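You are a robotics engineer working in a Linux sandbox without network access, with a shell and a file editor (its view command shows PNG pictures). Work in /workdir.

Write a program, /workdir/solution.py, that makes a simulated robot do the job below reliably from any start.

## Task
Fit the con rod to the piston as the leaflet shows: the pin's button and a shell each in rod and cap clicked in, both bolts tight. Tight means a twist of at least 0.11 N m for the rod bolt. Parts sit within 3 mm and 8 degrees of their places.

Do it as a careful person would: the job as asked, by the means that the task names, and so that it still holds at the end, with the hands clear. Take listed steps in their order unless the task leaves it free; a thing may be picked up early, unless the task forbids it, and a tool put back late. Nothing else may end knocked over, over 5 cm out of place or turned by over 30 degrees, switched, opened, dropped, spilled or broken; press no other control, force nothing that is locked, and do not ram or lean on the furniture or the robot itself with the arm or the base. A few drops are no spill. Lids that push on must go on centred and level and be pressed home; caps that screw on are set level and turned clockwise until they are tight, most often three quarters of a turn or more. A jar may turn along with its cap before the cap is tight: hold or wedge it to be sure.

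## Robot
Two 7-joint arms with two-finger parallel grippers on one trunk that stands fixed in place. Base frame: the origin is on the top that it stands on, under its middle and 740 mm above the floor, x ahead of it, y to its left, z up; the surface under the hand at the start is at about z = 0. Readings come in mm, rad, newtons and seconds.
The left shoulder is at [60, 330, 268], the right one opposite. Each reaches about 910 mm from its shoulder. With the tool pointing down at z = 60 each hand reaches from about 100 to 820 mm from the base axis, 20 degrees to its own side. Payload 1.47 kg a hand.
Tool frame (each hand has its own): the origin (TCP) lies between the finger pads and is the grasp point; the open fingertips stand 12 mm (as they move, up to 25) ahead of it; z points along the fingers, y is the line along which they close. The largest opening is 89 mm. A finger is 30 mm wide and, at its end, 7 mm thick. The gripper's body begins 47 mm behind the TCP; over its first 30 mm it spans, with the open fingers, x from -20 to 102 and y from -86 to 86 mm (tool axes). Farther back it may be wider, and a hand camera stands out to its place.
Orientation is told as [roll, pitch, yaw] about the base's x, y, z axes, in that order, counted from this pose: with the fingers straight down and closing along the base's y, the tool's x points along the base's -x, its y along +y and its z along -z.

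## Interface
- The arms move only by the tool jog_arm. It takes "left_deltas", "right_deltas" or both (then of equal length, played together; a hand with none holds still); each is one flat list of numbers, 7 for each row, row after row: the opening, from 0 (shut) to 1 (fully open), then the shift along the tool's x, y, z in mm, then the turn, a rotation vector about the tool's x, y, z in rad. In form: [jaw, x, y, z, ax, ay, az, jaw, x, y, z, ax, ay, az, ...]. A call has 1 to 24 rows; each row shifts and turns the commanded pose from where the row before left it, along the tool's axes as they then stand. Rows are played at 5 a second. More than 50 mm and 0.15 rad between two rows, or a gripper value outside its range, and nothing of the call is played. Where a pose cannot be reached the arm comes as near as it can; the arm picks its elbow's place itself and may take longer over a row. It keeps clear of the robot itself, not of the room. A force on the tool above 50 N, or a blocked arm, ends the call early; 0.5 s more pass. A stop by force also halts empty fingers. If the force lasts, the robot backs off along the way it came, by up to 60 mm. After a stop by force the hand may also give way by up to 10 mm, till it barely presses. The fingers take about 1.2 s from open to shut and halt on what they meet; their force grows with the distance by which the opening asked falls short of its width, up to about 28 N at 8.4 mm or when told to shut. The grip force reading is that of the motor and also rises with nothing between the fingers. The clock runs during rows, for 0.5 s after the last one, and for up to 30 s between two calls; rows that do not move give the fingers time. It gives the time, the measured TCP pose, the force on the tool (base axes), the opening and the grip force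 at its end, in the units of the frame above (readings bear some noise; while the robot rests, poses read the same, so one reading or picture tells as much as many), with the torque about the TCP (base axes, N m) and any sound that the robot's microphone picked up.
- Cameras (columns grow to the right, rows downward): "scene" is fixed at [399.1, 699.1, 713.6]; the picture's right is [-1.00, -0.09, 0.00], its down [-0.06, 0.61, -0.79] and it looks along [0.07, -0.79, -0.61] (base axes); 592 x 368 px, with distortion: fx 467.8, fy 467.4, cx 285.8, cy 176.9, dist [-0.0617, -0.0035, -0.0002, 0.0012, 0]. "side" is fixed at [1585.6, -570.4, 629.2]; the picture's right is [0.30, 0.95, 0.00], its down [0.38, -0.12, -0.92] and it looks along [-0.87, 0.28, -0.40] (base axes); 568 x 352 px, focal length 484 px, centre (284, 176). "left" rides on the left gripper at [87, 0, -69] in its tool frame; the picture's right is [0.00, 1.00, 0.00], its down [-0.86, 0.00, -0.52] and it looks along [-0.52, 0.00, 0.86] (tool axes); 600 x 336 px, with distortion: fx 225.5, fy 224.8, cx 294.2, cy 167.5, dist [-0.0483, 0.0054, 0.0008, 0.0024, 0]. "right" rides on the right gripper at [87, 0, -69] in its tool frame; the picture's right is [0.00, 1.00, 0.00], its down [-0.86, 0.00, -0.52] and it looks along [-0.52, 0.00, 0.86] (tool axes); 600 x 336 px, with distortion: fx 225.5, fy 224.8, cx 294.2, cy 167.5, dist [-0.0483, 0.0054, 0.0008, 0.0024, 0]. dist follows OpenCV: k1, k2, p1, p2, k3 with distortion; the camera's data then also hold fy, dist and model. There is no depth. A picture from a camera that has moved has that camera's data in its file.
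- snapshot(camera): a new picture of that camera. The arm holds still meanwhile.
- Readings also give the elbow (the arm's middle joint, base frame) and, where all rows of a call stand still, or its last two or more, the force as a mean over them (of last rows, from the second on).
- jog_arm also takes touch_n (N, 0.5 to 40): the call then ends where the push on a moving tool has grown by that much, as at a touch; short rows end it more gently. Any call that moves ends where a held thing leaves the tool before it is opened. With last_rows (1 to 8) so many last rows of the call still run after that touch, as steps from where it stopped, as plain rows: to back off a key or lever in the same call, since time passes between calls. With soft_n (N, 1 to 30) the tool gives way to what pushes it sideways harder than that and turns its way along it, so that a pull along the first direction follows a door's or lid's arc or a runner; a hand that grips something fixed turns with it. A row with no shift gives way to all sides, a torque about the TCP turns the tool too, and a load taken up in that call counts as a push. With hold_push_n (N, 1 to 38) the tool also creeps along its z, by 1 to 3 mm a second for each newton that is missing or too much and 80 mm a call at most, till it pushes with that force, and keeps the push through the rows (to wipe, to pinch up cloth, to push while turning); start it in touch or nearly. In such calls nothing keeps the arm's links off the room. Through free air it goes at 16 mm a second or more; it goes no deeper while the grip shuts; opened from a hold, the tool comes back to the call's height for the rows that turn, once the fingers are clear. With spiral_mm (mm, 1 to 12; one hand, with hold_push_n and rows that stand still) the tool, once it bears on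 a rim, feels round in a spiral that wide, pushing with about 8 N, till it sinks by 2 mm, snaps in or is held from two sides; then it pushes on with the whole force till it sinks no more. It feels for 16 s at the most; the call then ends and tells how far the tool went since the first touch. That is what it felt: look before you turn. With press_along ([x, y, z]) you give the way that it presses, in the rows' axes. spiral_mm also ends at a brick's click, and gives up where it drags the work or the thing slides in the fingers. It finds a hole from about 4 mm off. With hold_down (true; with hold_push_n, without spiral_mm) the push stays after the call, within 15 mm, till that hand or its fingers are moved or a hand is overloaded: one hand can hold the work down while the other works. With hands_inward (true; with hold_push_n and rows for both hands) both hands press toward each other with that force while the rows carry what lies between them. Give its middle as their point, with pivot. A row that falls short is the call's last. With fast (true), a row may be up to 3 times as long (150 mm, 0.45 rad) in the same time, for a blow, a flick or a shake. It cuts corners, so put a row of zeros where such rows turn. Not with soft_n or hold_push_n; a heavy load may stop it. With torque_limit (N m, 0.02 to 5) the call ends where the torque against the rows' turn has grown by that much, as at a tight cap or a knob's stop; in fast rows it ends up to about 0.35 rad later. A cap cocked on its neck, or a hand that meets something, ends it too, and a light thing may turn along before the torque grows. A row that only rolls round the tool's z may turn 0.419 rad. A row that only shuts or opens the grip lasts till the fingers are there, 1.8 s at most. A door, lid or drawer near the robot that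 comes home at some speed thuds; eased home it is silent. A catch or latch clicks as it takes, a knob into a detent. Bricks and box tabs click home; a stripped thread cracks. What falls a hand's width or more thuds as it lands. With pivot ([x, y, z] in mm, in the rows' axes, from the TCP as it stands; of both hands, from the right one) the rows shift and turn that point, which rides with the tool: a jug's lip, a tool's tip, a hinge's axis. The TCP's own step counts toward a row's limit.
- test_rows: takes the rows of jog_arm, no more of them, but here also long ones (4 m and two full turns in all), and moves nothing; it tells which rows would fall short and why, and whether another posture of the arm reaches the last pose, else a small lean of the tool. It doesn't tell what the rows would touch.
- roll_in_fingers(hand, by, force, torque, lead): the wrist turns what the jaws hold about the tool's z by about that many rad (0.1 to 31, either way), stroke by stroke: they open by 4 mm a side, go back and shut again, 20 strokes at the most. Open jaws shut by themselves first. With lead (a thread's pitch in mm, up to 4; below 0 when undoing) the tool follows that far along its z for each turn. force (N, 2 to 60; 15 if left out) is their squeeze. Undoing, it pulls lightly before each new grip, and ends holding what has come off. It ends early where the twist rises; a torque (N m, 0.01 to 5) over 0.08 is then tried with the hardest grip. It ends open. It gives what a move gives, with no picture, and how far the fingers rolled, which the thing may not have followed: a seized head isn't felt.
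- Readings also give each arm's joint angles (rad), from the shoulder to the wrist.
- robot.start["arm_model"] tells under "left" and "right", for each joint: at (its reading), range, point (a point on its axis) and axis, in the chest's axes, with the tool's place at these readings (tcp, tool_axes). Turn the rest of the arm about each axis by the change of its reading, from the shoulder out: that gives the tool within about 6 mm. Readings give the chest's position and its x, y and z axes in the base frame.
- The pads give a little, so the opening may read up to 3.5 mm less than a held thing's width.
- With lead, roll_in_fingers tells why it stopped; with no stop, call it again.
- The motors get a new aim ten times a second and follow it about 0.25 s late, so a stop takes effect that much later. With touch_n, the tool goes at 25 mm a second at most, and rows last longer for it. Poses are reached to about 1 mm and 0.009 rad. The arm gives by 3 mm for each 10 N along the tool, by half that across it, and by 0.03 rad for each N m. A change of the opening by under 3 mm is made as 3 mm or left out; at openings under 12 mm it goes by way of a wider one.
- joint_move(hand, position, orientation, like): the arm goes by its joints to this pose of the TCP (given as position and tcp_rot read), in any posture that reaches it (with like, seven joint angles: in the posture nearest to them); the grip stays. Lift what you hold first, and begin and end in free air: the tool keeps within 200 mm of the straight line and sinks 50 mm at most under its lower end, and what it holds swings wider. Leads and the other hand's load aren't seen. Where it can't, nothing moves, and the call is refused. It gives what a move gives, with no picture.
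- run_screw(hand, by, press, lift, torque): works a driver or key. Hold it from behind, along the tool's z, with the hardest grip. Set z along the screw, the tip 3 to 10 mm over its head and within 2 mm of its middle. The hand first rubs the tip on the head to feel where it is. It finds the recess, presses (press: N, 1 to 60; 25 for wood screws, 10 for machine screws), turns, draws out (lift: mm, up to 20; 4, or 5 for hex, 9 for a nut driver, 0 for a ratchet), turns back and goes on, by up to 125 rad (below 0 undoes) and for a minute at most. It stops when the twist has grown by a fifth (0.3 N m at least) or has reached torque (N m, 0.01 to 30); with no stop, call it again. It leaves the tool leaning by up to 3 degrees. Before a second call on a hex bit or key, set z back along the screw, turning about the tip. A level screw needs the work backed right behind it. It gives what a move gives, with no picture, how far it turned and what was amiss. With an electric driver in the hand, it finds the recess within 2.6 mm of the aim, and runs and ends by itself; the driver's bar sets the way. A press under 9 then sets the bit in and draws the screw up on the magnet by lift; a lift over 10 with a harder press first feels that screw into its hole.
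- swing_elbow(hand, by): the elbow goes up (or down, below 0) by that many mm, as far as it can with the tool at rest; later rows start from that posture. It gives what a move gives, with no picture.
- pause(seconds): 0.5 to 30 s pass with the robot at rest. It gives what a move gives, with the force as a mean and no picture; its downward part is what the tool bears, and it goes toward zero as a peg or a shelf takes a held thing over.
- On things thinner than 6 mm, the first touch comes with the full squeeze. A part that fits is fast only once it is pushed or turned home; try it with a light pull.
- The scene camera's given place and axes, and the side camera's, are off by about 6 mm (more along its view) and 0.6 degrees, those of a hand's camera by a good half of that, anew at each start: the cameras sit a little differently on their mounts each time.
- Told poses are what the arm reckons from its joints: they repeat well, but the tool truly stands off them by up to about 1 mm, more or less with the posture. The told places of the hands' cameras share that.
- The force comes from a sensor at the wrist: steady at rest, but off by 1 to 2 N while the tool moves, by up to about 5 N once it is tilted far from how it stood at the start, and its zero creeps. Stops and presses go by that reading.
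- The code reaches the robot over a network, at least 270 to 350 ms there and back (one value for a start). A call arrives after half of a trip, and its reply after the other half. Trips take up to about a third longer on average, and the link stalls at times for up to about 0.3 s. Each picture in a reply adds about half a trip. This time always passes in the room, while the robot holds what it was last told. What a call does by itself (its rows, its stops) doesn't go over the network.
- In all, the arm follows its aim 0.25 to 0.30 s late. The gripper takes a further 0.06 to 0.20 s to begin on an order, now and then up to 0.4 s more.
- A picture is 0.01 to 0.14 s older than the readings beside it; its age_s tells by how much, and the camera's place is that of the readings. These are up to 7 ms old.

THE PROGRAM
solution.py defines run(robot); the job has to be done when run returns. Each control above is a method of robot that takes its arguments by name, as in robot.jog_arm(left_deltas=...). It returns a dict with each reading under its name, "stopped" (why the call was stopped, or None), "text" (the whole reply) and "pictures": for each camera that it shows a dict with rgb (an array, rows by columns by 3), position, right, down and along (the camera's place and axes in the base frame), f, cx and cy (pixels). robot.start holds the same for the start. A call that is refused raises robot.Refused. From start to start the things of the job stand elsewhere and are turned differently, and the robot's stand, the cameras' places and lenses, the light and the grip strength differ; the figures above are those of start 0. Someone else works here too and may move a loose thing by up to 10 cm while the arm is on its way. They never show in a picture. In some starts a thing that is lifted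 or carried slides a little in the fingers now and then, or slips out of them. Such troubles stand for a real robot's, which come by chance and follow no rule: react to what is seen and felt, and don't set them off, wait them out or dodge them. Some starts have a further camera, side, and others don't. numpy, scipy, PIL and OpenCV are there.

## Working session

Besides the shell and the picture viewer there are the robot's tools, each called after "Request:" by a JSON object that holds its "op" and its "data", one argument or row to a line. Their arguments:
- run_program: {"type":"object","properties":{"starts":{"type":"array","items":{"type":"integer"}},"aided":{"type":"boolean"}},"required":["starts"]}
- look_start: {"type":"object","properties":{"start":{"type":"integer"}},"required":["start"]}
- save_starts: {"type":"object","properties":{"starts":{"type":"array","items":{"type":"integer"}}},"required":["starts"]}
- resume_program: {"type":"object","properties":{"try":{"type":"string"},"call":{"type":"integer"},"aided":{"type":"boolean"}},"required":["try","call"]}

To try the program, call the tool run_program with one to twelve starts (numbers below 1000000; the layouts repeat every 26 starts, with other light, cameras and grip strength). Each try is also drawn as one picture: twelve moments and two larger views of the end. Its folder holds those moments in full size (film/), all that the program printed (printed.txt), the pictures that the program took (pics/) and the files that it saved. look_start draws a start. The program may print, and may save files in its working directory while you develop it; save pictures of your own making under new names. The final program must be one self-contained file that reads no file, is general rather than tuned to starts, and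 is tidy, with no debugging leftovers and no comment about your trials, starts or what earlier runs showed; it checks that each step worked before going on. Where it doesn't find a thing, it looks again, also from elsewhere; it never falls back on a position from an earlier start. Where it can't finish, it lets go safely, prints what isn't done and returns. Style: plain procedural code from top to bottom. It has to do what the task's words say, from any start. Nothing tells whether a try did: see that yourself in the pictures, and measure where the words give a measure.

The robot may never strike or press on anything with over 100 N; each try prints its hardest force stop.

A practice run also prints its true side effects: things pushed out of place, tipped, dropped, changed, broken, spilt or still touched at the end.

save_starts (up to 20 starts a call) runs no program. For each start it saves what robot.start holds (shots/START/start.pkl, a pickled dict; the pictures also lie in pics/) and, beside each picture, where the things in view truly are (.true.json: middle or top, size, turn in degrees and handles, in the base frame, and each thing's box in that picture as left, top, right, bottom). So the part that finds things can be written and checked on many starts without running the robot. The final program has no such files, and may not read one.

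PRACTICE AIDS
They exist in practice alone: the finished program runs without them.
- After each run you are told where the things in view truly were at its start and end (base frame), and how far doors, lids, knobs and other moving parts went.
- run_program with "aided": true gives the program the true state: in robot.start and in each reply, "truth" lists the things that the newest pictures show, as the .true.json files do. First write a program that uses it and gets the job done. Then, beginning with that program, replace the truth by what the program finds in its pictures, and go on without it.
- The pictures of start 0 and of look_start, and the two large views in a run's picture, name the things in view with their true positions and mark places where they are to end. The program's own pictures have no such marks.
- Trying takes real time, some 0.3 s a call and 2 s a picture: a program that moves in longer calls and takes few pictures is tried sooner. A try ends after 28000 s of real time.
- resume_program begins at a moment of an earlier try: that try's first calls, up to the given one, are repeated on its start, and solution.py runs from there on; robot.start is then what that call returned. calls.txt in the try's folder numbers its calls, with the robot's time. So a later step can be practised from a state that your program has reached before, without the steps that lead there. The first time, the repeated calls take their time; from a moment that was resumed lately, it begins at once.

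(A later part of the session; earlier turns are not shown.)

```bash
cd /workdir && cat src/55_look.py src/57_find.py
```

```text
# ----------------------------------------------------------------------------------------------
# Taking pictures and finding the fixture
# ----------------------------------------------------------------------------------------------
BENCH_LOW, BENCH_HIGH = np.array([-660.0, -248.0]), np.array([600.0, 500.0])  # in the fixture's frame


def told_camera(picture):
    return frame(picture["position"], axes(picture["along"], picture["down"]))


def gripper_prisms(hand):
    gap = reading(hand, "finger_gap")
    return placed(pose(hand), finger_prisms(gap) + knuckle_prisms(gap))


def hand_view(hand, picture):
    view = read_picture(picture, pose(hand) @ S["mount"][hand])
    gap = reading(hand, "finger_gap")
    gripper = gripper_prisms(hand) + (gripper_prisms(OTHER[hand]) if gap_between(*map(pose, HANDS))[0] < 200 else [])
    view.update(hand=hand, tool=pose(hand), gap=gap, gripper=gripper, arms=np.concatenate([whole_arm(OTHER[hand]), whole_arm(hand)[np.flatnonzero(LINK < 5)]]))
    return view


def look(hand):
    return hand_view(hand, S["robot"].snapshot(camera=hand)["pictures"][hand])


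def mount_ways(view, shifts, turns):
    return freedoms(view["camera"][:3, 3], view["tool"][:3, :3], (shifts,) * 3, (turns,) * 3)


def finger_sight(view, ways):
    return view, shape(finger_prisms(view["gap"]), 0.8), view["tool"], ways, placed(view["tool"], knuckle_prisms(view["gap"]))


def correct_mount(views, move):
    """Corrects a hand's camera by the move that its first view took for the things that it shows."""
    view = views[0]
    S["mount"][view["hand"]] = mount = inv(displaced(view["tool"], move)) @ view["camera"]
    for view in views:
        view["camera"] = view["tool"] @ mount


def calibrate_on_fingers(views):
    """Finds how a hand's camera sits on its mount from pictures of the hand's own fingers."""
    sights = [finger_sight(view, mount_ways(view, 4, 0.4)) for view in views]
    amount, _ = max((align(sights, True) for _ in range(5)), key=lambda found: found[1])
    correct_mount(views, amount @ sights[0][3])


def calibrate_on_fixture(views, F):
    """Fits the fixture's pose and both cameras' mounts together, and tells how well they fit."""
    for search in (True, False, False):
        if search:
            F = fit(views, SHAPES["fixture"], F, freedoms(F[:3, 3], np.eye(3), (6, 6, 0), (0, 0, 1.5)), placed(F, PRISMS["piston"]))[0]
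        own = np.zeros((15, 6))
        own[12:] = freedoms(F[:3, 3], np.eye(3), (3, 3, 0), (0, 0, 0.5))
        sights, firsts = [], {}
        for view in views:
            ways = np.zeros((15, 6))
            ways[6 * HANDS.index(view["hand"]):][:6] = mount_ways(view, 1.5, 0.4)
            firsts.setdefault(view["hand"], ways)
            sights += [finger_sight(view, ways), (view, SHAPES["fixture"], F, ways + own, view["gripper"] + placed(F, PRISMS["piston"]))]
        amount, quality = align(sights, False)
        F = displaced(F, amount @ own)
        for hand, ways in firsts.items():
            correct_mount([view for view in views if view["hand"] == hand], amount @ ways)
    return F, quality


def colours(view):
    """Where a picture is blue, and how green and how bright it is (as logarithms)."""
    r, g, b = np.moveaxis((cv2.GaussianBlur(view["rgb"], (0, 0), 0.7) + 4) / S["cast"].get(view.get("hand"), 1), 2, 0)
    return (b > 1.1 * g + 2) & (g > 1.08 * r + 3), np.log(g / r), np.log(r + g + b)


def best_place(evidence, marks, angles):
    """The pose on the bench at which the marks (x, y, z, layer) gather the most evidence, and how much.

    Evidence is a list of views, each with its layers: pictures of what speaks for a mark and against it."""
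    step, pad, size = 6.0, 75, (150, 290)
    grid = np.stack(np.meshgrid(np.arange(-pad, size[0] + pad), np.arange(-pad, size[1] + pad) - size[1] // 2, indexing="ij"), axis=2) * step
    votes = {(z, layer): sum(sample(layers[layer], project(view, np.dstack([grid, np.full(grid.shape[:2], z)]))) for view, layers in evidence)
             for z, layer in {mark[2:] for mark in marks}}
    found = []
    for angle in angles:
        cells = pad + np.round(apply(turn(EZ, angle), np.array(marks)[:, :3]) / step).astype(int)
        score = sum(votes[mark[2:]][i:i + size[0], j:j + size[1]] for mark, (i, j, _) in zip(marks, cells))
        i, j = np.unravel_index(score.argmax(), score.shape)
        found.append((shift(*grid[pad + i, pad + j]) @ turn(EZ, angle), score[i, j] / len(marks)))
    return max(found, key=lambda entry: entry[1])


def rough_fixture(views):
    """The fixture's pose from where the pictures show the blue of its posts and holders."""
    marks = [(s * x, 0, z, 0) for s in SIDES for x, z in ((64, 60), (64, 100), (64, 140), (64, 175), (45, 175))]
    marks += [(0, s * 48, 15, 0) for s in SIDES] + [(x, 45, 5, 0) for x in (190, 250, 310, -420, -355, -290)]
    away = [cv2.distanceTransform((~colours(view)[0]).astype(np.uint8), cv2.DIST_L2, 3) for view in views]
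    return best_place([(view, [np.exp(-(np.minimum(d, 30) / 6) ** 2) - 0.35]) for view, d in zip(views, away)], marks, rad(np.arange(0, 360, 2)))


def view_options(target, distance, slants=(0, 25, 45), azimuths=np.arange(0, 360, 45)):
    """Tool poses from which a hand's camera looks at a point."""
    found = []
    for slant in rad(slants):
        for azimuth in rad(azimuths):
            ahead = np.sin(slant) * heading(azimuth) - np.cos(slant) * EZ
            down = np.cos(slant) * heading(azimuth) + np.sin(slant) * EZ
            for side in SIDES if slant else (1,):
                T = frame(target - distance * ahead, axes(ahead, side * down)) @ inv(S["told mount"]["right"])
                room, height = tool_room([T], gripper_balls(FULL_GAP))
                if min(room[0] - 15, height[0] - S["unknown height"] - 15) > 0:
                    found.append({"poses": [T], "cost": 2.5 * abs(slant - rad(slants[0])) + max(1 - room[0] / 60, 0)})
    return found


def view_from(option):
    hand = take_up(option)
    if hand in S["held"]:
        return examine(hand)
    if reading(hand, "finger_gap") < FULL_GAP - 4:
        set_gap(hand, FULL_GAP)
    return look(hand)


def tour(targets, height):
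    """Views of these points from above, as far as they can be reached."""
    hands = list(S["held"]) or HANDS
    options = [cheapest(view_options(target, height) + view_options(target, height + 120, (40, 55)), hands) for target in targets]
    views = []
    for option in sorted(filter(None, options), key=lambda o: o["hand"]):
        try:
            views.append(view_from(cheapest([option], [option["hand"]]) or option))
        except Trouble as trouble:
            print("a view is left out:", trouble)
    return views


def set_fixture(F):
    S["F"] = F
    S["obstacles"].update(bench_obstacles(F))


def avoid_leaflet(margin=4):
    """Makes an obstacle of the leaflet on its stand, with a margin round it."""
    if "leaflet" in S["fitted"]:
        T, half = S["fitted"]["leaflet"][1], 210 + margin
        S["obstacles"]["leaflet"] = [block(T @ shift(y=-96) @ turn(EX, rad(60)), (-half, -3, -60), (half, 310, margin)),
                                     block(T, (-half, 0, 0), (half, 100, 130))]


# ----------------------------------------------------------------------------------------------
# Finding the loose parts
# ----------------------------------------------------------------------------------------------
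MAT_COLOUR = np.float32([0.879, 1.106, 1.015])  # red, green and blue, as shares of their mean


def solid_prisms(solid):
    """An obstacle as prisms, in slices so that it still shows where it reaches behind a camera."""
    T, half, radius = solid
    levels = np.linspace(-half[2], half[2], int(half[2] / 25) + 2)
    return placed(T, [tube(*zs, radius) if radius else cuboid(*zip(-half[:2], half[:2]), zs) for zs in zip(levels, levels[1:])])


def standing(skip=()):
    """Prisms of all that stands on the bench for good, or has been fitted, and can hide a part."""
    found = [p for name in (*ROBOT, "cartons") for solid in S["obstacles"][name] for p in solid_prisms(solid)]
    return found + [p for name, (kind, T) in S["fitted"].items() if name not in skip for p in placed(T, PRISMS[kind])]


def arm_mask(view):
    mask = silhouette(view, view["gripper"])
    depth = apply(inv(view["camera"]), view["arms"][:, :3])[:, 2]
    for ball in view["arms"][depth > view["arms"][:, 3]]:
        across = axes(ball[:3] - view["camera"][:3, 3], EY + 0.3 * EX)[:, :2]
        cv2.fillConvexPoly(mask, np.round(project(view, ball[:3] + circle(ball[3] + 4) @ across.T)).astype(np.int32), 1)
    return mask


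def read_bench(view):
    """Adds to a view which pixels show free bench top, and how much each differs from the mat (0 to 1)."""
    blue, green, bright = colours(view)
    rows, columns = green.shape
    pixels = np.stack(np.meshgrid(np.arange(0, columns, 4), np.arange(0, rows, 4)), axis=2) + 1.5
    spots = apply(inv(S["F"]), sight(view, pixels, 0))[..., :2]
    bench = np.all((spots > BENCH_LOW) & (spots < BENCH_HIGH), axis=2).astype(np.uint8)
    covered = cv2.dilate(arm_mask(view) | silhouette(view, standing()), np.ones((5, 5), np.uint8))
    free = (cv2.resize(bench, None, fx=4, fy=4, interpolation=cv2.INTER_NEAREST)[:rows, :columns] > 0) & (covered == 0)
    mat = free & ~blue & (green > 0.6 * np.median(green[free])) if free.any() else free
    usual = []
    for layer in (green, bright):
        small = [cv2.resize((mat * a).astype(np.float32), None, fx=0.25, fy=0.25, interpolation=cv2.INTER_AREA) for a in (layer, 1)]
        total, share = (cv2.GaussianBlur(a, (0, 0), 3.5) + 0.01 * cv2.GaussianBlur(a, (0, 0), 15) + 1e-5 * a.mean() for a in small)
        usual.append(cv2.resize(total / np.maximum(share, 1e-12), (columns, rows)))
    greyer = np.clip(((usual[0] - green) / np.maximum(usual[0], 0.15) - 0.25) / 0.5, 0, 1)
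    lit = np.clip((np.abs(bright - usual[1]) - 0.2) / 0.5, 0, 1)
    view.update(free=free.astype(np.float32), green=green, shade=bright - usual[1], foreign=((1 - (1 - greyer) * (1 - lit)) * free * ~blue).astype(np.float32))
    return view


def balance_white(views):
    """Notes each hand camera's colour cast, from how it shows the green mat."""
    for hand in HANDS:
        mat = np.concatenate([view["rgb"][read_bench(view)["free"] > 0] for view in views if view["hand"] == hand]) + 4
        if len(mat) > 2000:
            S["cast"][hand] = np.median(mat / mat.mean(axis=1, keepdims=True), axis=0) / MAT_COLOUR


def find_leaflet(views):
    """The leaflet's pose, from a pale board that has the green mat before it and beside it, and how well that fits."""
    evidence = []
    for view in map(read_bench, views):
        usual = np.percentile(view["green"][view["free"] > 0], 75) if view["free"].any() else 1.0
        mat = np.clip(view["green"] / usual * 4 - 1.5, 0, 1).astype(np.float32)
        evidence.append((view, [(1 - mat) * view["free"] - 2 * mat, (2 * mat - 1) * view["free"]]))
    marks = [(x, -95 + 0.577 * z, z, 0) for x in (-200, -100, 0, 100, 200) for z in (10, 80, 160, 250)]
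    marks += [(x, -108, 0, 1) for x in np.arange(-200, 201, 40)] + [(s * 222, y, 0, 1) for s in SIDES for y in (-100, -80)]
    ahead = np.arctan2(S["F"][1, 0], S["F"][0, 0])
    T, score = best_place(evidence, marks, ahead + rad(np.arange(-50, 51, 2)))
    return fit(views, SHAPES["leaflet"], T, freedoms(T[:3, 3], np.eye(3), (5, 5, 0), (0, 0, 1.2)))[0], score


def surface_points(kind):
    """Points spread over a part's surface, in its own frame."""
    found = []
    for p in PRISMS[kind]:
        grid = np.stack(np.meshgrid(*[np.arange(a + 0.7, b, 1.5) for a, b in zip(p["a"].min(axis=0), p["a"].max(axis=0))]), axis=2).reshape(-1, 2)
        grid = grid[within(p, grid)]
        levels = np.linspace(p["low"] + 0.5, p["high"] - 0.5, int((p["high"] - p["low"]) / 1.5) + 1)
        found.append(apply(p["T"], np.c_[np.tile(grid, (len(levels), 1)), np.repeat(levels, len(grid))]))
    found = np.concatenate(found)
    return found[RANDOM.permutation(len(found))[:2500]]


POINTS = {kind: surface_points(kind) for kind in RESTS}
SIZE = {kind: norm(POINTS[kind] - MIDDLE[kind], axis=1).max() for kind in RESTS}


def stencil(view, kind, T, scale):
    """A part's outline in a view shrunk by scale, with a band round it, and the pixel of its first corner."""
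    pixels = (project(view, apply(T, POINTS[kind])) + 0.5) / scale - 0.5
    corner = np.floor(pixels.min(axis=0)).astype(int) - 4
    cells = np.round(pixels - corner).astype(int)
    inside = np.zeros(cells.max(axis=0)[::-1] + 5, np.uint8)
    inside[cells[:, 1], cells[:, 0]] = 1
    inside = cv2.morphologyEx(inside, cv2.MORPH_CLOSE, np.ones((3, 3), np.uint8))
    return inside.astype(np.float32), (cv2.dilate(inside, np.ones((7, 7), np.uint8)) - inside).astype(np.float32), corner


def cut(image, first, size):
    return sample(image, np.stack(np.meshgrid(np.arange(size[0]), np.arange(size[1])), axis=2) + first)


def guesses(view, wanted, near=None, radius=0.0):
    """Poses at which parts of the wanted kinds and rests would explain a patch that differs from the mat."""
    labels, _ = ndimage.label(ndimage.binary_closing(view["foreign"] > 0.5, iterations=2))
    found = []
    for number, box in enumerate(ndimage.find_objects(labels), 1):
        pixels = np.argwhere(labels[box] == number)[:, ::-1] + [box[1].start, box[0].start]
        spot = sight(view, pixels.mean(axis=0), 12)
        ray = spot - view["camera"][:3, 3]
        grain = (ray @ view["camera"][:3, 2]) / view["focal"][0]
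        if grain > 2.6 or -ray[2] < 0.45 * norm(ray) or (near is not None and norm((spot - near)[:2]) > radius + 40):
            continue
        scale = max(1.0, 1.5 / grain)
        shrunk = [cv2.resize(view[name], None, fx=1 / scale, fy=1 / scale, interpolation=cv2.INTER_AREA) for name in ("foreign", "free")]
        low, high = pixels.min(axis=0) / scale, pixels.max(axis=0) / scale
        for kind, rest in wanted:
            lying, period, rarity = RESTS[kind][rest]
            span = 1.3 * SIZE[kind] / grain / scale + 8
            first = np.minimum(low - span, high - 1.7 * span).astype(int)
            seen, known = (cut(image, first, np.maximum(high + span, low + 1.7 * span) - first) for image in shrunk)
            tries = []
            for angle in rad(np.arange(0, period or 1, 10 if SIZE[kind] > 28 else 15)):
                T = turn(EZ, angle) @ lying
                T = moved(T, (spot - apply(T, MIDDLE[kind])) * [1, 1, 0])
                inside, band, corner = stencil(view, kind, T, scale)
                if not 0.2 < len(pixels) / scale ** 2 / inside.sum() < (60 if rarity < 1 else 3) or np.any(np.greater(inside.shape, seen.shape)):
                    break
                hit, spill, shown = (cv2.matchTemplate(a, b, cv2.TM_CCORR) for a, b in ((seen, inside), (seen, band), (known, inside)))
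                overlap = hit / (0.7 * shown + 0.3 * inside.sum() + spill)
                row, column = np.unravel_index(overlap.argmax(), overlap.shape)
                middle = apply(T, MIDDLE[kind])
                there = sight(view, project(view, middle) + (first + [column, row] - corner) * scale, middle[2])
                tries.append({"overlap": overlap[row, column], "kind": kind, "rest": rest, "T": moved(T, there - middle)})
            found += sorted(tries, key=lambda guess: -guess["overlap"])[:1]
    return [guess for guess in found if guess["overlap"] > 0.3]


def centre(part):
    return apply(part["T"], MIDDLE[part["kind"]])


def looks(views, part):
    """How well a part covers what differs from the mat, how much of it is seen, and how red and how bright it is."""
    sums = np.zeros(5)
    for view in views:
        if framed(view, project(view, centre(part)), 0):
            scale = max(1.0, 250 / norm(centre(part) - view["camera"][:3, 3]))
            inside, band, corner = stencil(view, part["kind"], part["T"], scale)
            area = (np.stack(np.meshgrid(*[np.arange(n) for n in inside.shape[::-1]]), axis=2) + corner + 0.5) * scale - 0.5
            foreign, free, green, shade = (sample(view[name], area) for name in ("foreign", "free", "green", "shade"))
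            hit = foreign * inside
            sums += np.array([hit.sum(), (free * inside).sum(), (foreign * band).sum(), (hit * green).sum(), (hit * shade).sum()]) * scale ** 2
    hit, shown, spill, green, shade = sums
    return hit / (shown + spill + 5), shown, -green / (hit + 1), shade / (hit + 1)


def judge(views, part, may_lean=True):
    """The part fitted to the views that show it, with scores from 0 to 1 for its edges and for all of it; None if too little of it shows."""
    views = [view for view in views if framed(view, project(view, centre(part)), -10)]
    if looks(views, part)[1] < 25:
        return None
    model = SHAPES[part["kind"]]
    level = fit(views, model, part["T"], freedoms(centre(part), np.eye(3), (2, 2, 0.7), (0, 0, 5)))
    leaning = fit(views, model, level[0], freedoms(centre(part), np.eye(3), (1, 1, 1.5), (5, 5, 3)))
    T, quality = leaning if may_lean and part["kind"] != "dowel" and leaning[1] > level[1] + 0.05 else level
    return {**part, "T": T, "edges": quality, "score": quality * likeness(views, {**part, "T": T})}


def rocked(views, part):
    """A shell on its back may lie level or rolled to either side: the one of these that fits best. Other parts stay as they are."""
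    if not part or "shell" not in part["kind"] or part["rest"]:
        return part
    upright = frame(part["T"][:3, 3], axes(EZ, part["T"][:3, 1]))
    ways = [judge(views, {**part, "T": upright @ turn(EY, roll)}, may_lean=False) for roll in rad([0, 11.3, -11.3])]
    return max(filter(None, [part, *ways]), key=lambda way: way["edges"])


def identify(views, part):
    """Like judge, but unless the part fits very well as it is, it is tried in all the ways that it can lie."""
    kind, best = part["kind"], rocked(views, judge(views, part))
    if not best or best["score"] > 0.45:
        return best
    ahead, target = (best["T"] @ inv(RESTS[kind][part["rest"]][0]))[:3, 0], project(views[-1], apply(best["T"], POINTS[kind])).mean(axis=0)
    for rest, (lying, period, rarity) in enumerate(RESTS[kind]):
        for angle in rad(np.arange(0, period or 1, 15 if SIZE[kind] < 20 else 180)) if rarity <= 1 or kind in S["dropped"] else ():
            T = turn(EZ, angle + np.arctan2(ahead[1], ahead[0])) @ lying
            middle = apply(T, POINTS[kind].mean(axis=0))
            guess = {**part, "rest": rest, "T": moved(T, sight(views[-1], target, middle[2]) - middle)}
            other = judge(views, guess) if likeness(views, guess) > best["score"] else None
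            best = rocked(views, other) if other and other["score"] > best["score"] + 0.02 else best
    return best


def floating(part):
    """Whether a pin is meant to lie in its cradle or to lean, with nothing there that could bear it."""
    propped = part["kind"] == "pin" and part["rest"] not in (1, 2)
    return propped and distances(apply(part["T"], POINTS["pin"][:300]), S["obstacles"]["holders"] + S["obstacles"]["posts"]).min() > 6


def likeness(views, part):
    if floating(part):
        return 0.0
    overlap, shown, red, shade = looks(views, part)
    (usual_red, usual_shade), rarity = TINTS[part["kind"]], RESTS[part["kind"]][part["rest"]][2]
    tint = np.exp(-((red - usual_red) / 0.25) ** 2 - ((shade - usual_shade) / 0.7 / (1 + rarity)) ** 2)
    return overlap * tint * shown / (shown + 25) * (1 - 0.15 * rarity)


def clashing(views, a, b):
    """Whether two parts claim the same patch, on the bench or in all the views that show them."""
    if norm(centre(a) - centre(b)) > SIZE[a["kind"]] + SIZE[b["kind"]] + 40:
        return False
    points = [apply(part["T"], POINTS[part["kind"]][:400]) for part in (a, b)]

    def shared(flats):
        gaps = cdist(*[flat[:, :2] for flat in flats])
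        return max(np.mean(gaps.min(axis=0) < 3), np.mean(gaps.min(axis=1) < 3))

    seen = [shared([sight(view, project(view, p), 0) for p in points]) for view in views if framed(view, project(view, centre(a)), 0)]
    return shared(points) > 0.25 or min(seen, default=0) > 0.6


def boxes(kind, T):
    return [block(T @ p["T"], (*p["a"].min(axis=0), p["low"]), (*p["a"].max(axis=0), p["high"])) for p in PRISMS[kind]]


def set_loose(parts):
    kinds = [part["kind"] for part in parts]
    S["loose"] = [{**part, "name": f"loose {part['kind']} {kinds[:number].count(part['kind'])}"} for number, part in enumerate(parts)]
    S["obstacles"] = {name: solids for name, solids in S["obstacles"].items() if not name.startswith("loose")}
    S["obstacles"].update({part["name"]: boxes(part["kind"], part["T"]) for part in S["loose"]})


def trust(part):
    """A part's score, lessened for each miss at that place."""
    return part["score"] * 0.75 ** sum(kind == part["kind"] and norm(place - centre(part)) < 25 for kind, place in S["misses"])


def review(views, near=None, radius=0.0):
    """Brings the list of loose parts up to date with these views, near a point or all over the bench."""
    views = [read_bench(view) for view in views]
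    wanted = [(kind, rest) for kind in set(S["to fit"]) for rest, (_, _, rarity) in enumerate(RESTS[kind]) if rarity < 1 or kind in S["dropped"]]
    fresh = []
    for guess in sorted((g for view in views for g in guesses(view, wanted, near, radius)), key=lambda g: -g["overlap"]):
        if not any((g["kind"], g["rest"]) == (guess["kind"], guess["rest"]) and norm(centre(g) - centre(guess)) < 6 for g in fresh):
            fresh.append(guess)
    found, kept = [], []
    for part in S["loose"]:
        close = near is not None and norm((centre(part) - near)[:2]) < radius
        found.append(close and judge(views, part) or {**part, "score": min(part["score"], 0.25)})
    for like, guess in sorted(((likeness(views, guess), guess) for guess in fresh), key=lambda entry: -entry[0]):
        if like > 0.22 and not any(part["score"] > 0.7 * like and clashing(views, part, guess) for part in found):
            found += filter(None, [judge(views, guess)])
    for part in sorted(found, key=lambda p: -p["score"] * SIZE[p["kind"]] ** 0.35):
        same = sum(other["kind"] == part["kind"] and trust(other) >= trust(part) for other in kept)
        if part["score"] > 0.1 and same < S["to fit"].count(part["kind"]) and not any(clashing(views, part, other) for other in kept):
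            kept.append(part)
    set_loose(kept)
```

```bash
cd /workdir && cat src/60_handle.py
```

```text
# ----------------------------------------------------------------------------------------------
# Taking, passing on and putting down
# ----------------------------------------------------------------------------------------------
CRADLE, FAR_OFF = (180, -80, 0), (0, -3000, 0)  # in the fixture's frame: the pin's cradle, and a spot with nothing round it
ROLLING = ("pin", "button")  # these are carried low, since they would roll off the bench after a fall


def known(kind):
    """The loose part of this kind that was seen best, or None."""
    return max((part for part in S["loose"] if part["kind"] == kind), key=trust, default=None)


def find(kind):
    """A loose part of this kind; if none is known for sure, it is looked for where such parts were last, and then all over the bench."""
    grid = [apply(S["F"], (u, v, 0)) for v in (-130, 40, 210) for u in (-110, 110, -330, 330, -520, 500)]
    places = S["places"].get(kind, [])[:3]
    spots = [place * [1, 1, 0] + side * 70 * EX for place in places for side in SIDES]
    for height in (300, 240):
        for spot in spots + sorted(grid, key=lambda spot: norm(spot - places[0]) if places else 0):
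            if known(kind) and trust(known(kind)) > 0.135:
                break
            review(tour([spot], height), spot, 260)
        else:
            S["misses"] = []
        if known(kind):
            note_place(kind, centre(known(kind)))
            return known(kind)
        S["dropped"].add(kind)
    raise Hopeless(f"the {kind} is nowhere to be seen")


def miss(part):
    """Notes that a part was not to be had where it had been seen."""
    S["misses"].append((part["kind"], centre(part)))


def set_held(hand, kind, hold, X):
    S["held"][hand] = {**hold, "kind": kind, "meant": hold.get("meant", hold["part"]), "part": X, "balls": cover_balls(kind, X)}


def let_go(hand, opening):
    set_gap(hand, opening)
    S["held"].pop(hand, None)


def lie_in_fingers(views, held):
    """The pose of a held part in these views, which have the same tool pose, and whether it has slid."""
    tool, model = views[0]["tool"], SHAPES[held["kind"]]
    T, pad = tool @ held["part"], apply(tool, held["pad"])
    R = axes(pad - views[0]["camera"][:3, 3], tool[:3, 1])
    same, quality = fit(views, model, T, freedoms(pad, R, (0.4, 0.3, 0.15), (0.5, 0.8, 0.5)), search=False)
    if held["kind"] == "pin":
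        swung = (frame(pad) @ turn(tool[:3, 1], angle) @ frame(-pad) @ T for angle in rad([-12, -9, -6, -3, 3, 6, 9, 12]))
        other, better = max((fit(views, model, X, freedoms(pad, R, (0.6, 0.3, 0.2), (0.5, 1, 0.5)), search=False) for X in swung), key=lambda found: found[1])
        if better > max(quality + 0.02, 0.35) and gap_between(same, other)[1] > 0.04:
            return other, True
    if quality > 0.55:
        return same, False
    depth = 1.0 if held["kind"] in ("rod", "cap", "lined cap", "copper shell", "bright shell") else 0.25
    other, better = max((fit(views, model, T, freedoms(pad, R, (slide, 0.3, slide * depth), (0.7, 2, 0.7))) for slide in (1.5, 4, 4)), key=lambda found: found[1])
    return (other, True) if better > max(quality + 0.08, 0.25) else (same, False)


def examine(hand):
    """Takes a picture and finds in it how the part lies in the fingers; gives the view, with the part as part of the gripper.

    A slide is believed only if it still shows together with a second picture, which has another background."""
    view, held, here = look(hand), S["held"][hand], commanded(hand)
    T, slid = lie_in_fingers([view], held)
    if slid:
        glide(hand, here @ shift(z=-25))
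        T, slid = lie_in_fingers([view, {**look(hand), "camera": view["camera"], "gripper": view["gripper"]}], held)
        glide(hand, here)
    set_held(hand, held["kind"], held, inv(view["tool"]) @ T)
    view["gripper"] = view["gripper"] + placed(T, PRISMS[held["kind"]])
    return view


def nearest_pick(hand, part, option, stage):
    """The same pick for a part that was seen anew, from the pose at which the hand stands."""
    options = sorted(pick_options(part, option["hold"]), key=lambda o: norm(o["poses"][stage] - option["poses"][stage]) + 10 * o["cost"]
                     + 200 * gap_between(o["poses"][2], option["poses"][2])[1])
    if not options or np.any(np.greater(gap_between(options[0]["poses"][stage], pose(hand)), (25, 0.35))):
        raise Trouble(f"the {part['kind']} lies otherwise than it seemed")
    if not len(course(hand, [pose(hand)] + options[0]["poses"][1:], joints(hand))[0]):
        raise Trouble(f"the {part['kind']} is out of this posture's reach")
    return options[0]


def update(part):
    set_loose([part if other["name"] == part["name"] else other for other in S["loose"]])
    return next(other for other in S["loose"] if other["T"] is part["T"])


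def take(part, option):
    """Looks at a part twice on the way down, grips it and lifts it."""
    kind, hand, hold = part["kind"], option["hand"], option["hold"]
    if reading(hand, "finger_gap") > option["open"] + 10:
        set_gap(hand, option["open"])
    set_gap(take_up(option), option["open"])
    views = [look(hand)]
    review(views, centre(part), 130)
    seen = min((p for p in S["loose"] if p["kind"] == kind), key=lambda p: norm(centre(p) - centre(part)), default=None)
    if not seen or norm(centre(seen) - centre(part)) > 30:
        miss(part)
        raise Trouble(f"the {kind} is not where it was")
    part = update(identify(views, seen) or seen)
    option = nearest_pick(hand, part, option, 0)
    glide(hand, option["poses"][1])
    views.append(read_bench(look(hand)))
    still = judge(views[1:], part)
    if still and (still["score"] * still["edges"] < 0.02 or norm(centre(still) - centre(part)) > 5):
        miss(part)
        review(views[1:], centre(part), 130)
        glide(hand, option["poses"][0])
        raise Trouble(f"the {kind} is not where it was")
    part = update(identify(views, part) or part)
    option = nearest_pick(hand, part, option, 1)
    above, near, grasp = option["poses"]
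    if abs(reading(hand, "finger_gap") - option["open"]) > 3:
        set_gap(hand, option["open"])
    glide(hand, near)
    line(hand, blend(near, grasp, 0.7), grasp, step=4, touch_n=5)
    if gap_between(pose(hand), grasp)[0] > 3 or abs(set_gap(hand, 0) - hold["width"] + 1) > 5:
        set_gap(hand, option["open"])
        line(hand, near, above)
        set_loose([p for p in S["loose"] if p["name"] != part["name"]])
        miss(part)
        lose(kind, centre(part))
        raise Trouble(f"the fingers did not get hold of the {kind}")
    X = inv(pose(hand)) @ option["T"]
    set_held(hand, kind, hold, moved(X, (hold["part"][1, 3] - X[1, 3]) * EY))
    set_loose([p for p in S["loose"] if p["name"] != part["name"]])
    S["misses"] = []
    glide(hand, moved(grasp, 12 * EZ), *([moved(grasp, 28 * EZ)] if kind in ROLLING else [near, blend(near, above, 0.3)]), step=12)
    examine(hand)


def near_edge(spot):
    """How far a spot lies within the strip along the bench's front edge, from which a part may roll off."""
    return max(BENCH_LOW[1] + 170 - apply(inv(S["F"]), spot)[1], 0)


def lying(kind, rest, spot, angle=0.0):
    T = turn(EZ, angle) @ RESTS[kind][rest][0]
    return {"kind": kind, "rest": rest, "name": "", "score": 0.3, "T": moved(T, (spot - apply(T, MIDDLE[kind])) * [1, 1, 0])}


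def detours(kind, onward):
    """For each way to lay a part on the bench, how often it must then be turned over until a hold leads on to its seat,
    and the prospects of each hand and hold by way of the bench."""
    takes = {rest: {number for number, hold in enumerate(HOLDS[kind]) if pick_options(lying(kind, rest, apply(S["F"], FAR_OFF)), hold)}
             for rest, (_, _, rarity) in enumerate(RESTS[kind]) if rarity <= 1}
    leading, turns = {number for (_, number), (cost, _) in onward.items() if cost < np.inf}, {}
    for count in range(3):
        turns = {**{rest: count for rest in takes if takes[rest] & leading}, **turns}
        leading = leading.union(*[takes[rest] for rest in turns])
    return turns, {(hand, number): (HOLDS[kind][number]["cost"] + 5 * min((turns[rest] for rest in turns if number in takes[rest]), default=np.inf), None)
                   for hand, number in onward}


def free_places(kind, rest):
    """Ways for a part to lie in one of its rests, for each of the handiest free spots. The pin's first rest is its cradle."""
    if (kind, rest) == ("pin", 0):
        return [[lying(kind, rest, apply(S["F"], CRADLE), rotvec(S["F"][:3, :3])[2])]]
    spots = [apply(S["F"], (u, v, 0)) for u in np.arange(-420, 421, 35) for v in np.arange(-170, 250, 35) if abs(u) > 100 or "button" not in S["to fit"]]
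    room = distances(np.array([[spot + 10 * EZ, spot + 90 * EZ] for spot in spots]), obstacles()).min(axis=1) - SIZE[kind]
    costs = [norm(spot - (360, 0, 0)) + 0.5 * norm(spot - S["F"][:3, 3]) + 2 * near_edge(spot) + 8 * max(60 - r, 0) for spot, r in zip(spots, room)]
    chosen = []
    for number in np.argsort(costs):
        if room[number] > 30 and len(chosen) < 10 and all(norm(spots[number] - spot) > 65 for spot in chosen):
            chosen.append(spots[number])
    return [[lying(kind, rest, spot, angle) for angle in rad(np.arange(0, 360, 60))] for spot in chosen]


def put_down(hand, onward=None):
    """Lays what a hand holds on a free spot of the bench, from which it can be taken toward its seat if that is asked."""
    held, kind = S["held"][hand], S["held"][hand]["kind"]
    turns, by_bench = detours(kind, onward or {(hand, number): (0, None) for number in range(len(HOLDS[kind]))})
    best = None
    for rest in sorted(turns, key=lambda rest: (turns[rest], RESTS[kind][rest][2])):
        for count, parts in enumerate(free_places(kind, rest)):
            for part in parts:
                option = cheapest(pick_options(part, held), [hand])
                again = option and (plan_pick(part, by_bench if turns[rest] else onward) if onward else {"cost": 0.0})
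                if again and (not best or option["cost"] + again["cost"] < best[0]):
                    best = option["cost"] + again["cost"], option, part
            if best and best[0] < 2 + 1.5 * count + 5 * turns[rest]:
                break
        if best:
            break
    else:
        raise Hopeless(f"there is no way to put the {kind} down")
    _, option, part = best
    go(hand, option["postures"]) if OTHER[hand] in S["held"] else take_up(option)
    examine(hand)
    above, near, grasp = (T @ held["part"] @ inv(S["held"][hand]["part"]) for T in option["poses"])
    line(hand, near, moved(grasp, -4 * EZ), step=4, touch_n=4)
    let_go(hand, option["open"])
    glide(hand, moved(pose(hand), near[:3, 3] - grasp[:3, 3]), above)
    set_loose(S["loose"] + [part])


def drag_clear(part):
    """Draws a part that no hand can take toward free bench, with shut fingertips set on top of it; a round one goes best lengthwise."""
    kind, others = part["kind"], obstacles([part["name"]])
    axis = part["T"][:3, 2] * [1, 1, 0] * (kind in ROUND)
    points = apply(part["T"], POINTS[kind][:300])
    top = min(points[points[:, 2] > points[:, 2].max() - 2], key=lambda point: norm(point - centre(part)))
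    touches = [(tips["cost"], frame(top) @ G @ inv(tips["part"])) for tips in fingertips((0, 0, 0), (0, 25, 45)) for G in spins(12)]
    touches = [(cost, passage([moved(on, 100 * EZ), on], [0], [part["name"]]), on) for cost, on in touches]
    options = []
    for way in (70 * heading(angle) for angle in rad(np.arange(0, 360, 30))):
        room = distances(points + np.linspace(0, 1, 8)[:, None, None] * way, others).min(axis=1)
        cost = max(4 - room[-1] / 25, 0) + norm(top + way - (380, 0, 0)) / 100 + near_edge(top + way) / 30 + norm(np.cross(way, axis)) / 35
        for tilted, tight, on in touches if room.min() > min(room[0], 0) - 1 else ():
            poses = [moved(on, 100 * EZ), moved(on, 12 * EZ), on, moved(on, way), moved(on, way + 80 * EZ)]
            options.append({"poses": poses, "cost": cost + tilted + tight})
    options = sorted((o for o in options if o["cost"] < np.inf), key=lambda o: o["cost"])[:200]
    option = cheapest([{**o, "cost": o["cost"] + passage(o["poses"][2:], [0], [part["name"]]) / 2} for o in options])
    set_loose([p for p in S["loose"] if option or p["name"] != part["name"]])
    if option:
        set_gap(option["hand"], 0)
        hand, (_, near, on, there, away) = take_up(option), option["poses"]
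        overlap, shown, _, _ = looks([read_bench(look(hand))], part)
        if overlap > 0.25 or shown < 25:
            glide(hand, near)
            line(hand, moved(on, -8 * EZ), step=2, touch_n=3)
            play(hand, rows_between(hand, on, there, 3), hold_push_n=9 if kind == "rod" else 4, press_along=(-EZ @ on[:3, :3]).tolist())
            S["aim"][hand] = pose(hand)
            glide(hand, moved(pose(hand), away[:3, 3] - there[:3, 3]))
        set_loose([p for p in S["loose"] if p["name"] != part["name"]])
    miss(part)
    lose(kind, centre(part))


def hand_over(giver, hold, relative):
    """Passes a part in mid-air to the other hand, which takes it at this pose in the giver's tool frame."""
    taker, held = OTHER[giver], S["held"][giver]
    attitudes, ends = Rotation.random(1500, RANDOM).as_matrix(), (pose(giver)[:3, 3], S["F"][:3, 3] + 260 * EZ)
    spots = [np.array((x, y, z)) for x in range(200, 481, 70) for y in range(-210, 211, 70) for z in (135, 180, 260, 380)]
    spots = [spot for spot in spots if distances(spot, obstacles()) > 60]
    risks = [1.5 * sum(exposure(np.linspace(spot, end, 8)) for end in ends) + abs(spot[1]) / 300 for spot in spots]
    best = None
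    for count, number in enumerate(np.argsort(risks)):
        spot, risk = spots[number], risks[number]
        if best and best[0] < risk + 1 + count / 8:
            break
        inward = {hand: unit(unit((spot - SHOULDER[hand]) * [1, 1, 0]) - 0.5 * EZ) for hand in HANDS}
        for R in attitudes[np.argsort(-attitudes[:, :, 2] @ inward[giver] - attitudes @ relative[:3, 2] @ inward[taker])[:40]]:
            giving, taking = [frame(spot, R), frame(spot, R) @ shift(z=-70)], [frame(spot, R) @ relative @ shift(z=z) for z in (-75, 0)]
            cost = risk + passage(giving, [held["open"]], ()) + passage(taking, [hold["open"]], ())
            first, mine = course(giver, giving) if cost < (best[0] if best else np.inf) else ([], [])
            second, theirs = course(taker, taking, other=arm_cover(giver, mine[0])[:len(ARM_BALLS)]) if len(mine) else ([], [])
            if len(theirs) and (not best or cost + first[0] + second[0] < best[0]):
                best = cost + first[0] + second[0], mine, theirs
    if not best:
        raise Trouble("the hands found no place to meet")
    take_up({"hand": giver, "postures": best[1]})
    examine(giver)
    set_gap(taker, hold["open"])
    go(taker, best[2])
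    kind, G = held["kind"], inv(held["part"]) @ relative @ hold["part"]
    T = pose(giver) @ S["held"][giver]["part"]
    for back in (75, 35):
        glide(taker, T @ G @ inv(hold["part"]) @ shift(z=-back))
        seen, quality = fit([look(taker)], SHAPES[kind], T, freedoms(apply(T, MIDDLE[kind]), np.eye(3), (1.2, 1.2, 1.2), (1, 1, 1)))
        T = seen if quality > 0.25 else T
    grasp = T @ G @ inv(hold["part"])
    glide(taker, grasp @ shift(z=-25))
    line(taker, grasp, step=4, touch_n=5)
    if gap_between(pose(taker), grasp)[0] > 3 or abs(set_gap(taker, 0) - hold["width"] + 1) > 5:
        set_gap(taker, hold["open"])
        line(taker, grasp @ shift(z=-90))
        raise Trouble(f"the {taker} hand did not get hold of the {kind}")
    set_held(taker, kind, hold, inv(pose(taker)) @ T @ G)
    let_go(giver, held["width"] + 8)
    glide(giver, commanded(giver) @ shift(z=-70), step=12)
    park(giver)
    examine(taker)


def lay_aside(part):
    """Moves a loose part to a free spot, where it is to lie the way it is laid out if a hold allows that."""
    for hand in list(S["held"]):
        put_down(hand)
    kind = part["kind"]
    option = plan_pick(part, {(hand, number): (hold["cost"] + 6 * (not pick_options(lying(kind, 0, apply(S["F"], FAR_OFF)), hold)), None)
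                              for hand in HANDS for number, hold in enumerate(HOLDS[kind])})
    if option:
        take(part, option)
        put_down(option["hand"])
    else:
        drag_clear(part)
        find(kind)


def make_room(kind, seat):
    """Lays aside the loose parts that bar the way into a seat, and gives the prospects for that seat."""
    for hand in [hand for hand, held in S["held"].items() if held["kind"] != kind]:
        put_down(hand)
    for lost in S["dropped"] & set(S["to fit"]) - {kind}:
        find(lost)
    for _ in range(3):
        onward = prospects(kind, seat)
        least = min(cost for cost, _ in onward.values())
        way = free_way(kind, seat) if least > 3 else None
        if not way or way["cost"] + 2.5 >= least:
            break
        balls = gripper_balls(way["hold"]["open"])
        centres = np.array([apply(T, balls[:, :3]) for T in dense(way["poses"], 12, 0.1)])
        others = [part for part in S["loose"] if part["kind"] != kind and (kind, part["kind"]) != ("bright shell", "cap")]
        if others:
            lay_aside(min(others, key=lambda part: (distances(centres, S["obstacles"][part["name"]]) - balls[:, 3]).min()))
    if least == np.inf:
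        raise Trouble(f"no hand gets to the seat of the {kind}")
    return onward


def low_way(hand, options, axis):
    """Of ways into a level seat with this axis, the best when begun level with it; a straight move there is preferred."""
    held, here, straight, swung = S["held"][hand], commanded(hand), [], []
    points = np.c_[apply(held["part"], POINTS[held["kind"]][:200]), np.zeros(200)]
    for option in options:
        inward = [moved(option["poses"][1], 30 * axis + 6 * EZ), *option["poses"][1:]]
        swung.append({**option, "poses": inward, "cost": max(option["cost"], passage(inward[:2], [held["width"]], ASSEMBLY)) + 1})
        poses = [here, moved(inward[0], (here @ held["part"] - inward[0] @ held["part"])[:3, 3]), *inward[:2]]
        strain = course(hand, poses + inward[2:], joints(hand))[0]
        if len(strain) and np.min(tool_room(dense(poses, 12, 0.1), points)) > 5:
            cost = strain[0] + max(option["cost"], passage(poses, [held["width"]], ASSEMBLY))
            straight.append({**option, "hand": hand, "straight": poses[1:], "cost": cost})
    return min(filter(None, straight + [cheapest(swung, [hand])]), key=lambda option: option["cost"], default=None)


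def fetch(kind, seat):
    """Gets a part into a hand that can lead it into its seat, and gives the way to do that."""
    onward = make_room(kind, seat)
    for _ in range(6):
        hand = next(iter(S["held"]), None)
        if not hand:
            part = find(kind)
            option = plan_pick(part, onward)
            if not option or option["cost"] - option["later"] > 4.5:
                aside = plan_pick(part, detours(kind, onward)[1])
                option = aside if aside and (not option or aside["cost"] + 4.5 < option["cost"] - option["later"]) else option
            S["reaches"] += 1
            if not option or S["reaches"] % 5 == 0:
                drag_clear(part)
                raise Trouble(f"the {kind} lay where no hand could take it")
            take(part, option)
            S["reaches"] = 0
            continue
        held = S["held"][hand]
        slide = held["part"] @ inv(held["meant"])
        good = held["fits"] and norm(apply(slide, held["pad"]) - held["pad"]) < 6 and norm(rotvec(slide[:3, :3])) < 0.35
        options = place_options(seat, SPINS[kind], WAYS[kind], held) if good else []
        direct, low = cheapest(options, [hand]), low_way(hand, options, seat[:3, 2]) if kind in ROLLING else None
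        direct = low if direct and low and low["cost"] < direct["cost"] + 2 else direct
        cost, number, relative = min(((c + onward[OTHER[hand], n][0], n, T) for c, n, T in swaps(kind, held)), key=lambda o: o[0], default=(np.inf,) * 3)
        if direct and direct["cost"] < cost + 1:
            return direct
        if cost < np.inf:
            hand_over(hand, HOLDS[kind][number], relative)
        else:
            put_down(hand, onward)
    raise Trouble(f"the {kind} did not come into a good hold")
```

```bash
cd /workdir && cat src/70_job.py; cat t102.py 2>/dev/null || cat tools/t102.py
```

```text
# ----------------------------------------------------------------------------------------------
# The job
# ----------------------------------------------------------------------------------------------
PIN_SEAT = shift(z=BORE_HEIGHT) @ ALONG_Y


def begin(robot):
    """Takes in the start, sets each hand's camera right on its own fingers, and gives the views so far."""
    S.update({"robot": robot, "reply": robot.start, "obstacles": dict(ROBOT), "unknown height": 270.0, "cast": {}, "fitted": {},
              "loose": [], "dropped": set(), "places": {}, "misses": [], "held": {}, "heard": [], "failures": 0, "reaches": 0, "bumps": 0,
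              "jaw": {hand: 1.0 for hand in HANDS}, "not reached": {hand: [] for hand in HANDS},
              "to fit": ["rod", "pin", "button", "dowel", "dowel", "copper shell", "bright shell", "cap", "bolt", "bolt"]})
    pictures = robot.start["pictures"]
    S["aim"] = {hand: pose(hand) for hand in HANDS}
    S["told mount"] = {hand: inv(pose(hand)) @ told_camera(pictures[hand]) for hand in HANDS}
    S["mount"] = dict(S["told mount"])
    views = [hand_view(name, picture) if name in HANDS else read_picture(picture, told_camera(picture)) for name, picture in pictures.items()]
    for hand in HANDS:
        own = [view for view in views if view.get("hand") == hand]
        glide(hand, moved(pose(hand), max(345 - pose(hand)[2, 3], 0) * EZ), step=40)
        for gap in (45, 14):
            set_gap(hand, gap)
            own.append(look(hand))
        calibrate_on_fingers(own)
        views += own[1:]
    return views


def survey(views):
    """Finds the fixture, the piston, the leaflet and the loose parts."""
    F = rough_fixture(views)[0]
    for height in (430, 480, 530):
        set_fixture(F)
        choose_parking()
        views = views + tour([apply(F, (u, v, 0)) for u in (-330, 0, 330) for v in (-100, 200)], height)
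        hand_views = [view for view in views if "hand" in view]
        seen, quality = calibrate_on_fixture(hand_views, rough_fixture(views)[0])
        agrees, F = gap_between(seen, F)[0] < 60 and quality > 0.3, seen
        if agrees:
            break
    else:
        raise Trouble("the fixture was not found")
    set_fixture(F)
    piston = fit(hand_views, SHAPES["piston"], F, freedoms(F[:3, 3], np.eye(3), (0.5, 0.5, 0), (0, 0, 2)), placed(F, PRISMS["fixture"]))[0]
    S["fitted"] = {"fixture": ("fixture", F), "piston": ("piston", piston)}
    hand_views = [view for view in hand_views if not 30 < view["gap"] < 60]
    balance_white(hand_views)
    leaflet, score = find_leaflet(hand_views)
    if score > 1:
        S["fitted"]["leaflet"] = "leaflet", leaflet
    avoid_leaflet()
    S["unknown height"] = 0.0
    review(hand_views)
    return views


def fit_rod():
    push_home("rod", "rod", in_fixture("fixture", shift(z=SPLIT_HEIGHT)), fingertips((0, 0, -20.2), closing=EY), (4, 10))


def face_bore():
    """Turns the piston round if its open side is hard to get at and the other side is not.

    If neither is free, the hands may come closer to the leaflet while they work at the bore."""
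    if S["failures"]:
        fit_rod()
    for margin in (4, -4, -10):
        avoid_leaflet(margin)
        here, there = (free_way("pin", fitted("piston") @ G @ PIN_SEAT)["cost"] for G in (np.eye(4), HALF_TURN))
        if min(here, there) < np.inf:
            break
    if there + 2.5 < here:
        turn_round()


def face_back():
    avoid_leaflet()
    if S["failures"]:
        fit_rod()
    if turned_round():
        turn_round()


def fit_pin():
    push_home("pin", "pin", in_fixture("piston", PIN_SEAT), fingertips((0, 7.5, 31.3), (45, 60, 32, 75, 88)), (8, 12, 16))


def fit_button():
    seat = in_fixture("piston", shift(0, -21.3, BORE_HEIGHT) @ ALONG_Y)
    tips = fingertips((0, 0, 20), (45, 60, 32, 75, 88))
    if not any(clicks_in("button", seat, tips, push) for push in (9, 12, 15)):
        raise Hopeless("the button did not click in")


def fit_dowel(side):
    push_home(f"dowel {side}", "dowel", in_fixture("rod", shift(side * BOLT_SPAN, 0, 2)), fingertips((0, 0, 8)), (4, 10))


def fit_shell(kind, seat, off_middle):
    """Presses a shell in its middle. One that lies askew does not snap in; pressing each end flush sets it level."""
    middle = rolled(fingertips((0, 0, -16.6), closing=EY), (0, 12, -12))
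    for push in (30, 33, 36, 38):
        if clicks_in(kind, seat, middle, push):
            return
        for end in SIDES:
            for firm in (30, 34, 38):
                if press(kind, kind, seat, fingertips((end * off_middle, 0, 0), closing=EY), firm) < 1.8:
                    break
    raise Hopeless(f"the {kind} did not click in")


def fit_copper_shell():
    fit_shell("copper shell", in_fixture("rod", np.eye(4)), 11)


def fit_bright_shell():
    if "bright shell" not in S["fitted"] and (find("cap")["rest"] or free_way("bright shell", in_cap())["cost"] > 4):
        lay_aside(find("cap"))
    fit_shell("bright shell", in_cap, 18)
    del S["fitted"]["bright shell"]
    S["to fit"][S["to fit"].index("cap")] = "lined cap"
    set_loose([{**part, "kind": "lined cap"} if part["kind"] == "cap" else part for part in S["loose"]])


def fit_cap():
    push_home("lined cap", "lined cap", in_fixture("rod", np.eye(4)), fingertips((0, 0, 32.5)), (8, 16))


def bolt_seat(side):
    return in_fixture("lined cap", shift(side * BOLT_SPAN, 0, CAP_HEIGHT))


def set_bolt(side):
    """Puts a bolt into its hole if it is not there, and feels how far it stands out."""
    return press(f"bolt {side}", "bolt", bolt_seat(side), fingertips((0, 0, 13.8)), 4)


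def tighten_bolt(side):
    if f"bolt {side}" not in S["fitted"]:
        set_bolt(side)
    tight = tighten(f"bolt {side}", bolt_seat(side))
    if set_bolt(side) > 2 or not tight:
        raise Trouble("the bolt is not tight yet")


STEPS = [("the rod in the piston", fit_rod), ("getting at the piston's bore", face_bore), ("the pin", fit_pin),
         ("the pin's button", fit_button), ("setting the piston as it stood", face_back),
         ("the first dowel", fit_dowel, -1), ("the second dowel", fit_dowel, 1), ("the shell in the rod", fit_copper_shell),
         ("the shell in the cap", fit_bright_shell), ("the cap on the rod", fit_cap), ("the first bolt", set_bolt, -1),
         ("the second bolt", set_bolt, 1), ("tightening the first bolt", tighten_bolt, -1), ("tightening the second bolt", tighten_bolt, 1)]


def do_step(name, step, *given):
    for failures in range(20):
        S["failures"] = failures
        try:
            return step(*given)
        except Hopeless:
            raise
        except Exception as trouble:
            print(f"{name}: {trouble}; trying again")
    raise Hopeless("it failed too often")


def set_down_here(hand):
    """Lowers what a hand holds until it bears on something, and lets go."""
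    line(hand, moved(pose(hand), -pose(hand)[2, 3] * EZ), step=5, touch_n=5)
    let_go(hand, S["held"][hand]["open"])
    line(hand, moved(pose(hand), 60 * EZ), touch_n=8)


def clear_hands():
    """Puts down what is still held and takes the hands away from the work."""
    for hand in sorted(HANDS, key=lambda hand: hand not in S["held"]):
        for attempt in range(4):
            try:
                if hand in S["held"]:
                    put_down(hand) if attempt < 2 and S["bumps"] < 3 else set_down_here(hand)
                elif attempt:
                    line(hand, pose(hand) @ shift(z=-40), touch_n=8)
                park(hand)
                break
            except Exception as trouble:
                print(f"clearing the {hand} hand: {trouble}")


def run(robot):
    done = 0
    try:
        survey(begin(robot))
        for step in STEPS:
            do_step(*step)
            done += 1
        print("The rod is fitted to the piston.")
    except Exception as trouble:
        print(f"Stopped: {trouble}. Not done:", ", ".join(step[0] for step in STEPS[done:]))
    if "parking" in S:
        clear_hands()
exec(open('/workdir/tools/rv.py').read())
import re
for run in sys.argv[1:]:
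    st=pickle.load(open(f'runs/{run}/step0.pkl','rb')); L=open(f'runs/{run}/log.txt').read().split('\n'); end=next(i for i,l in enumerate(L) if l.startswith('===== 0'))
    ns=[int(x.split()[0]) for x in L[:end] if 'snapshot' in x]
    truth={}
    for on in (0,1):
        CAST.clear(); views=[]
        for n in ns:
            v=rv(run,n); v['tool']=v['tool']; views.append(v)
            for t in v['truth'] or []: truth[(t['name'],tuple(np.round(np.array(t['centre'])/20)))]=np.array(t['centre'])
        S.clear(); S.update(st['S']); S['reply']=st['reply']; S['cast']={}; set_loose([]); S['fitted'].pop('leaflet',None)
        for v in views: v['camera']=v['tool']@S['mount'][v['hand']]
        views=[v for v in views if not 30<v['gap']<60]
        if on: balance_white(views)
        T,score=find_leaflet(views); S['fitted']['leaflet']='leaflet',T
        review(views)
        err=lambda p:min(norm(centre(p)-c) for c in truth.values())
        print(run[9:],on,{h[0]:c.round(2).tolist() for h,c in S['cast'].items()},'leaf %.0f %.1f'%(score,gap_between(T,st['S']['fitted']['leaflet'][1])[0]),' '.join('%s%d:%d%s'%(p['kind'][:3],p['rest'],100*p['score'],'' if err(p)<8 else '!') for p in sorted(S['loose'],key=lambda p:p['kind'])),flush=True)
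```

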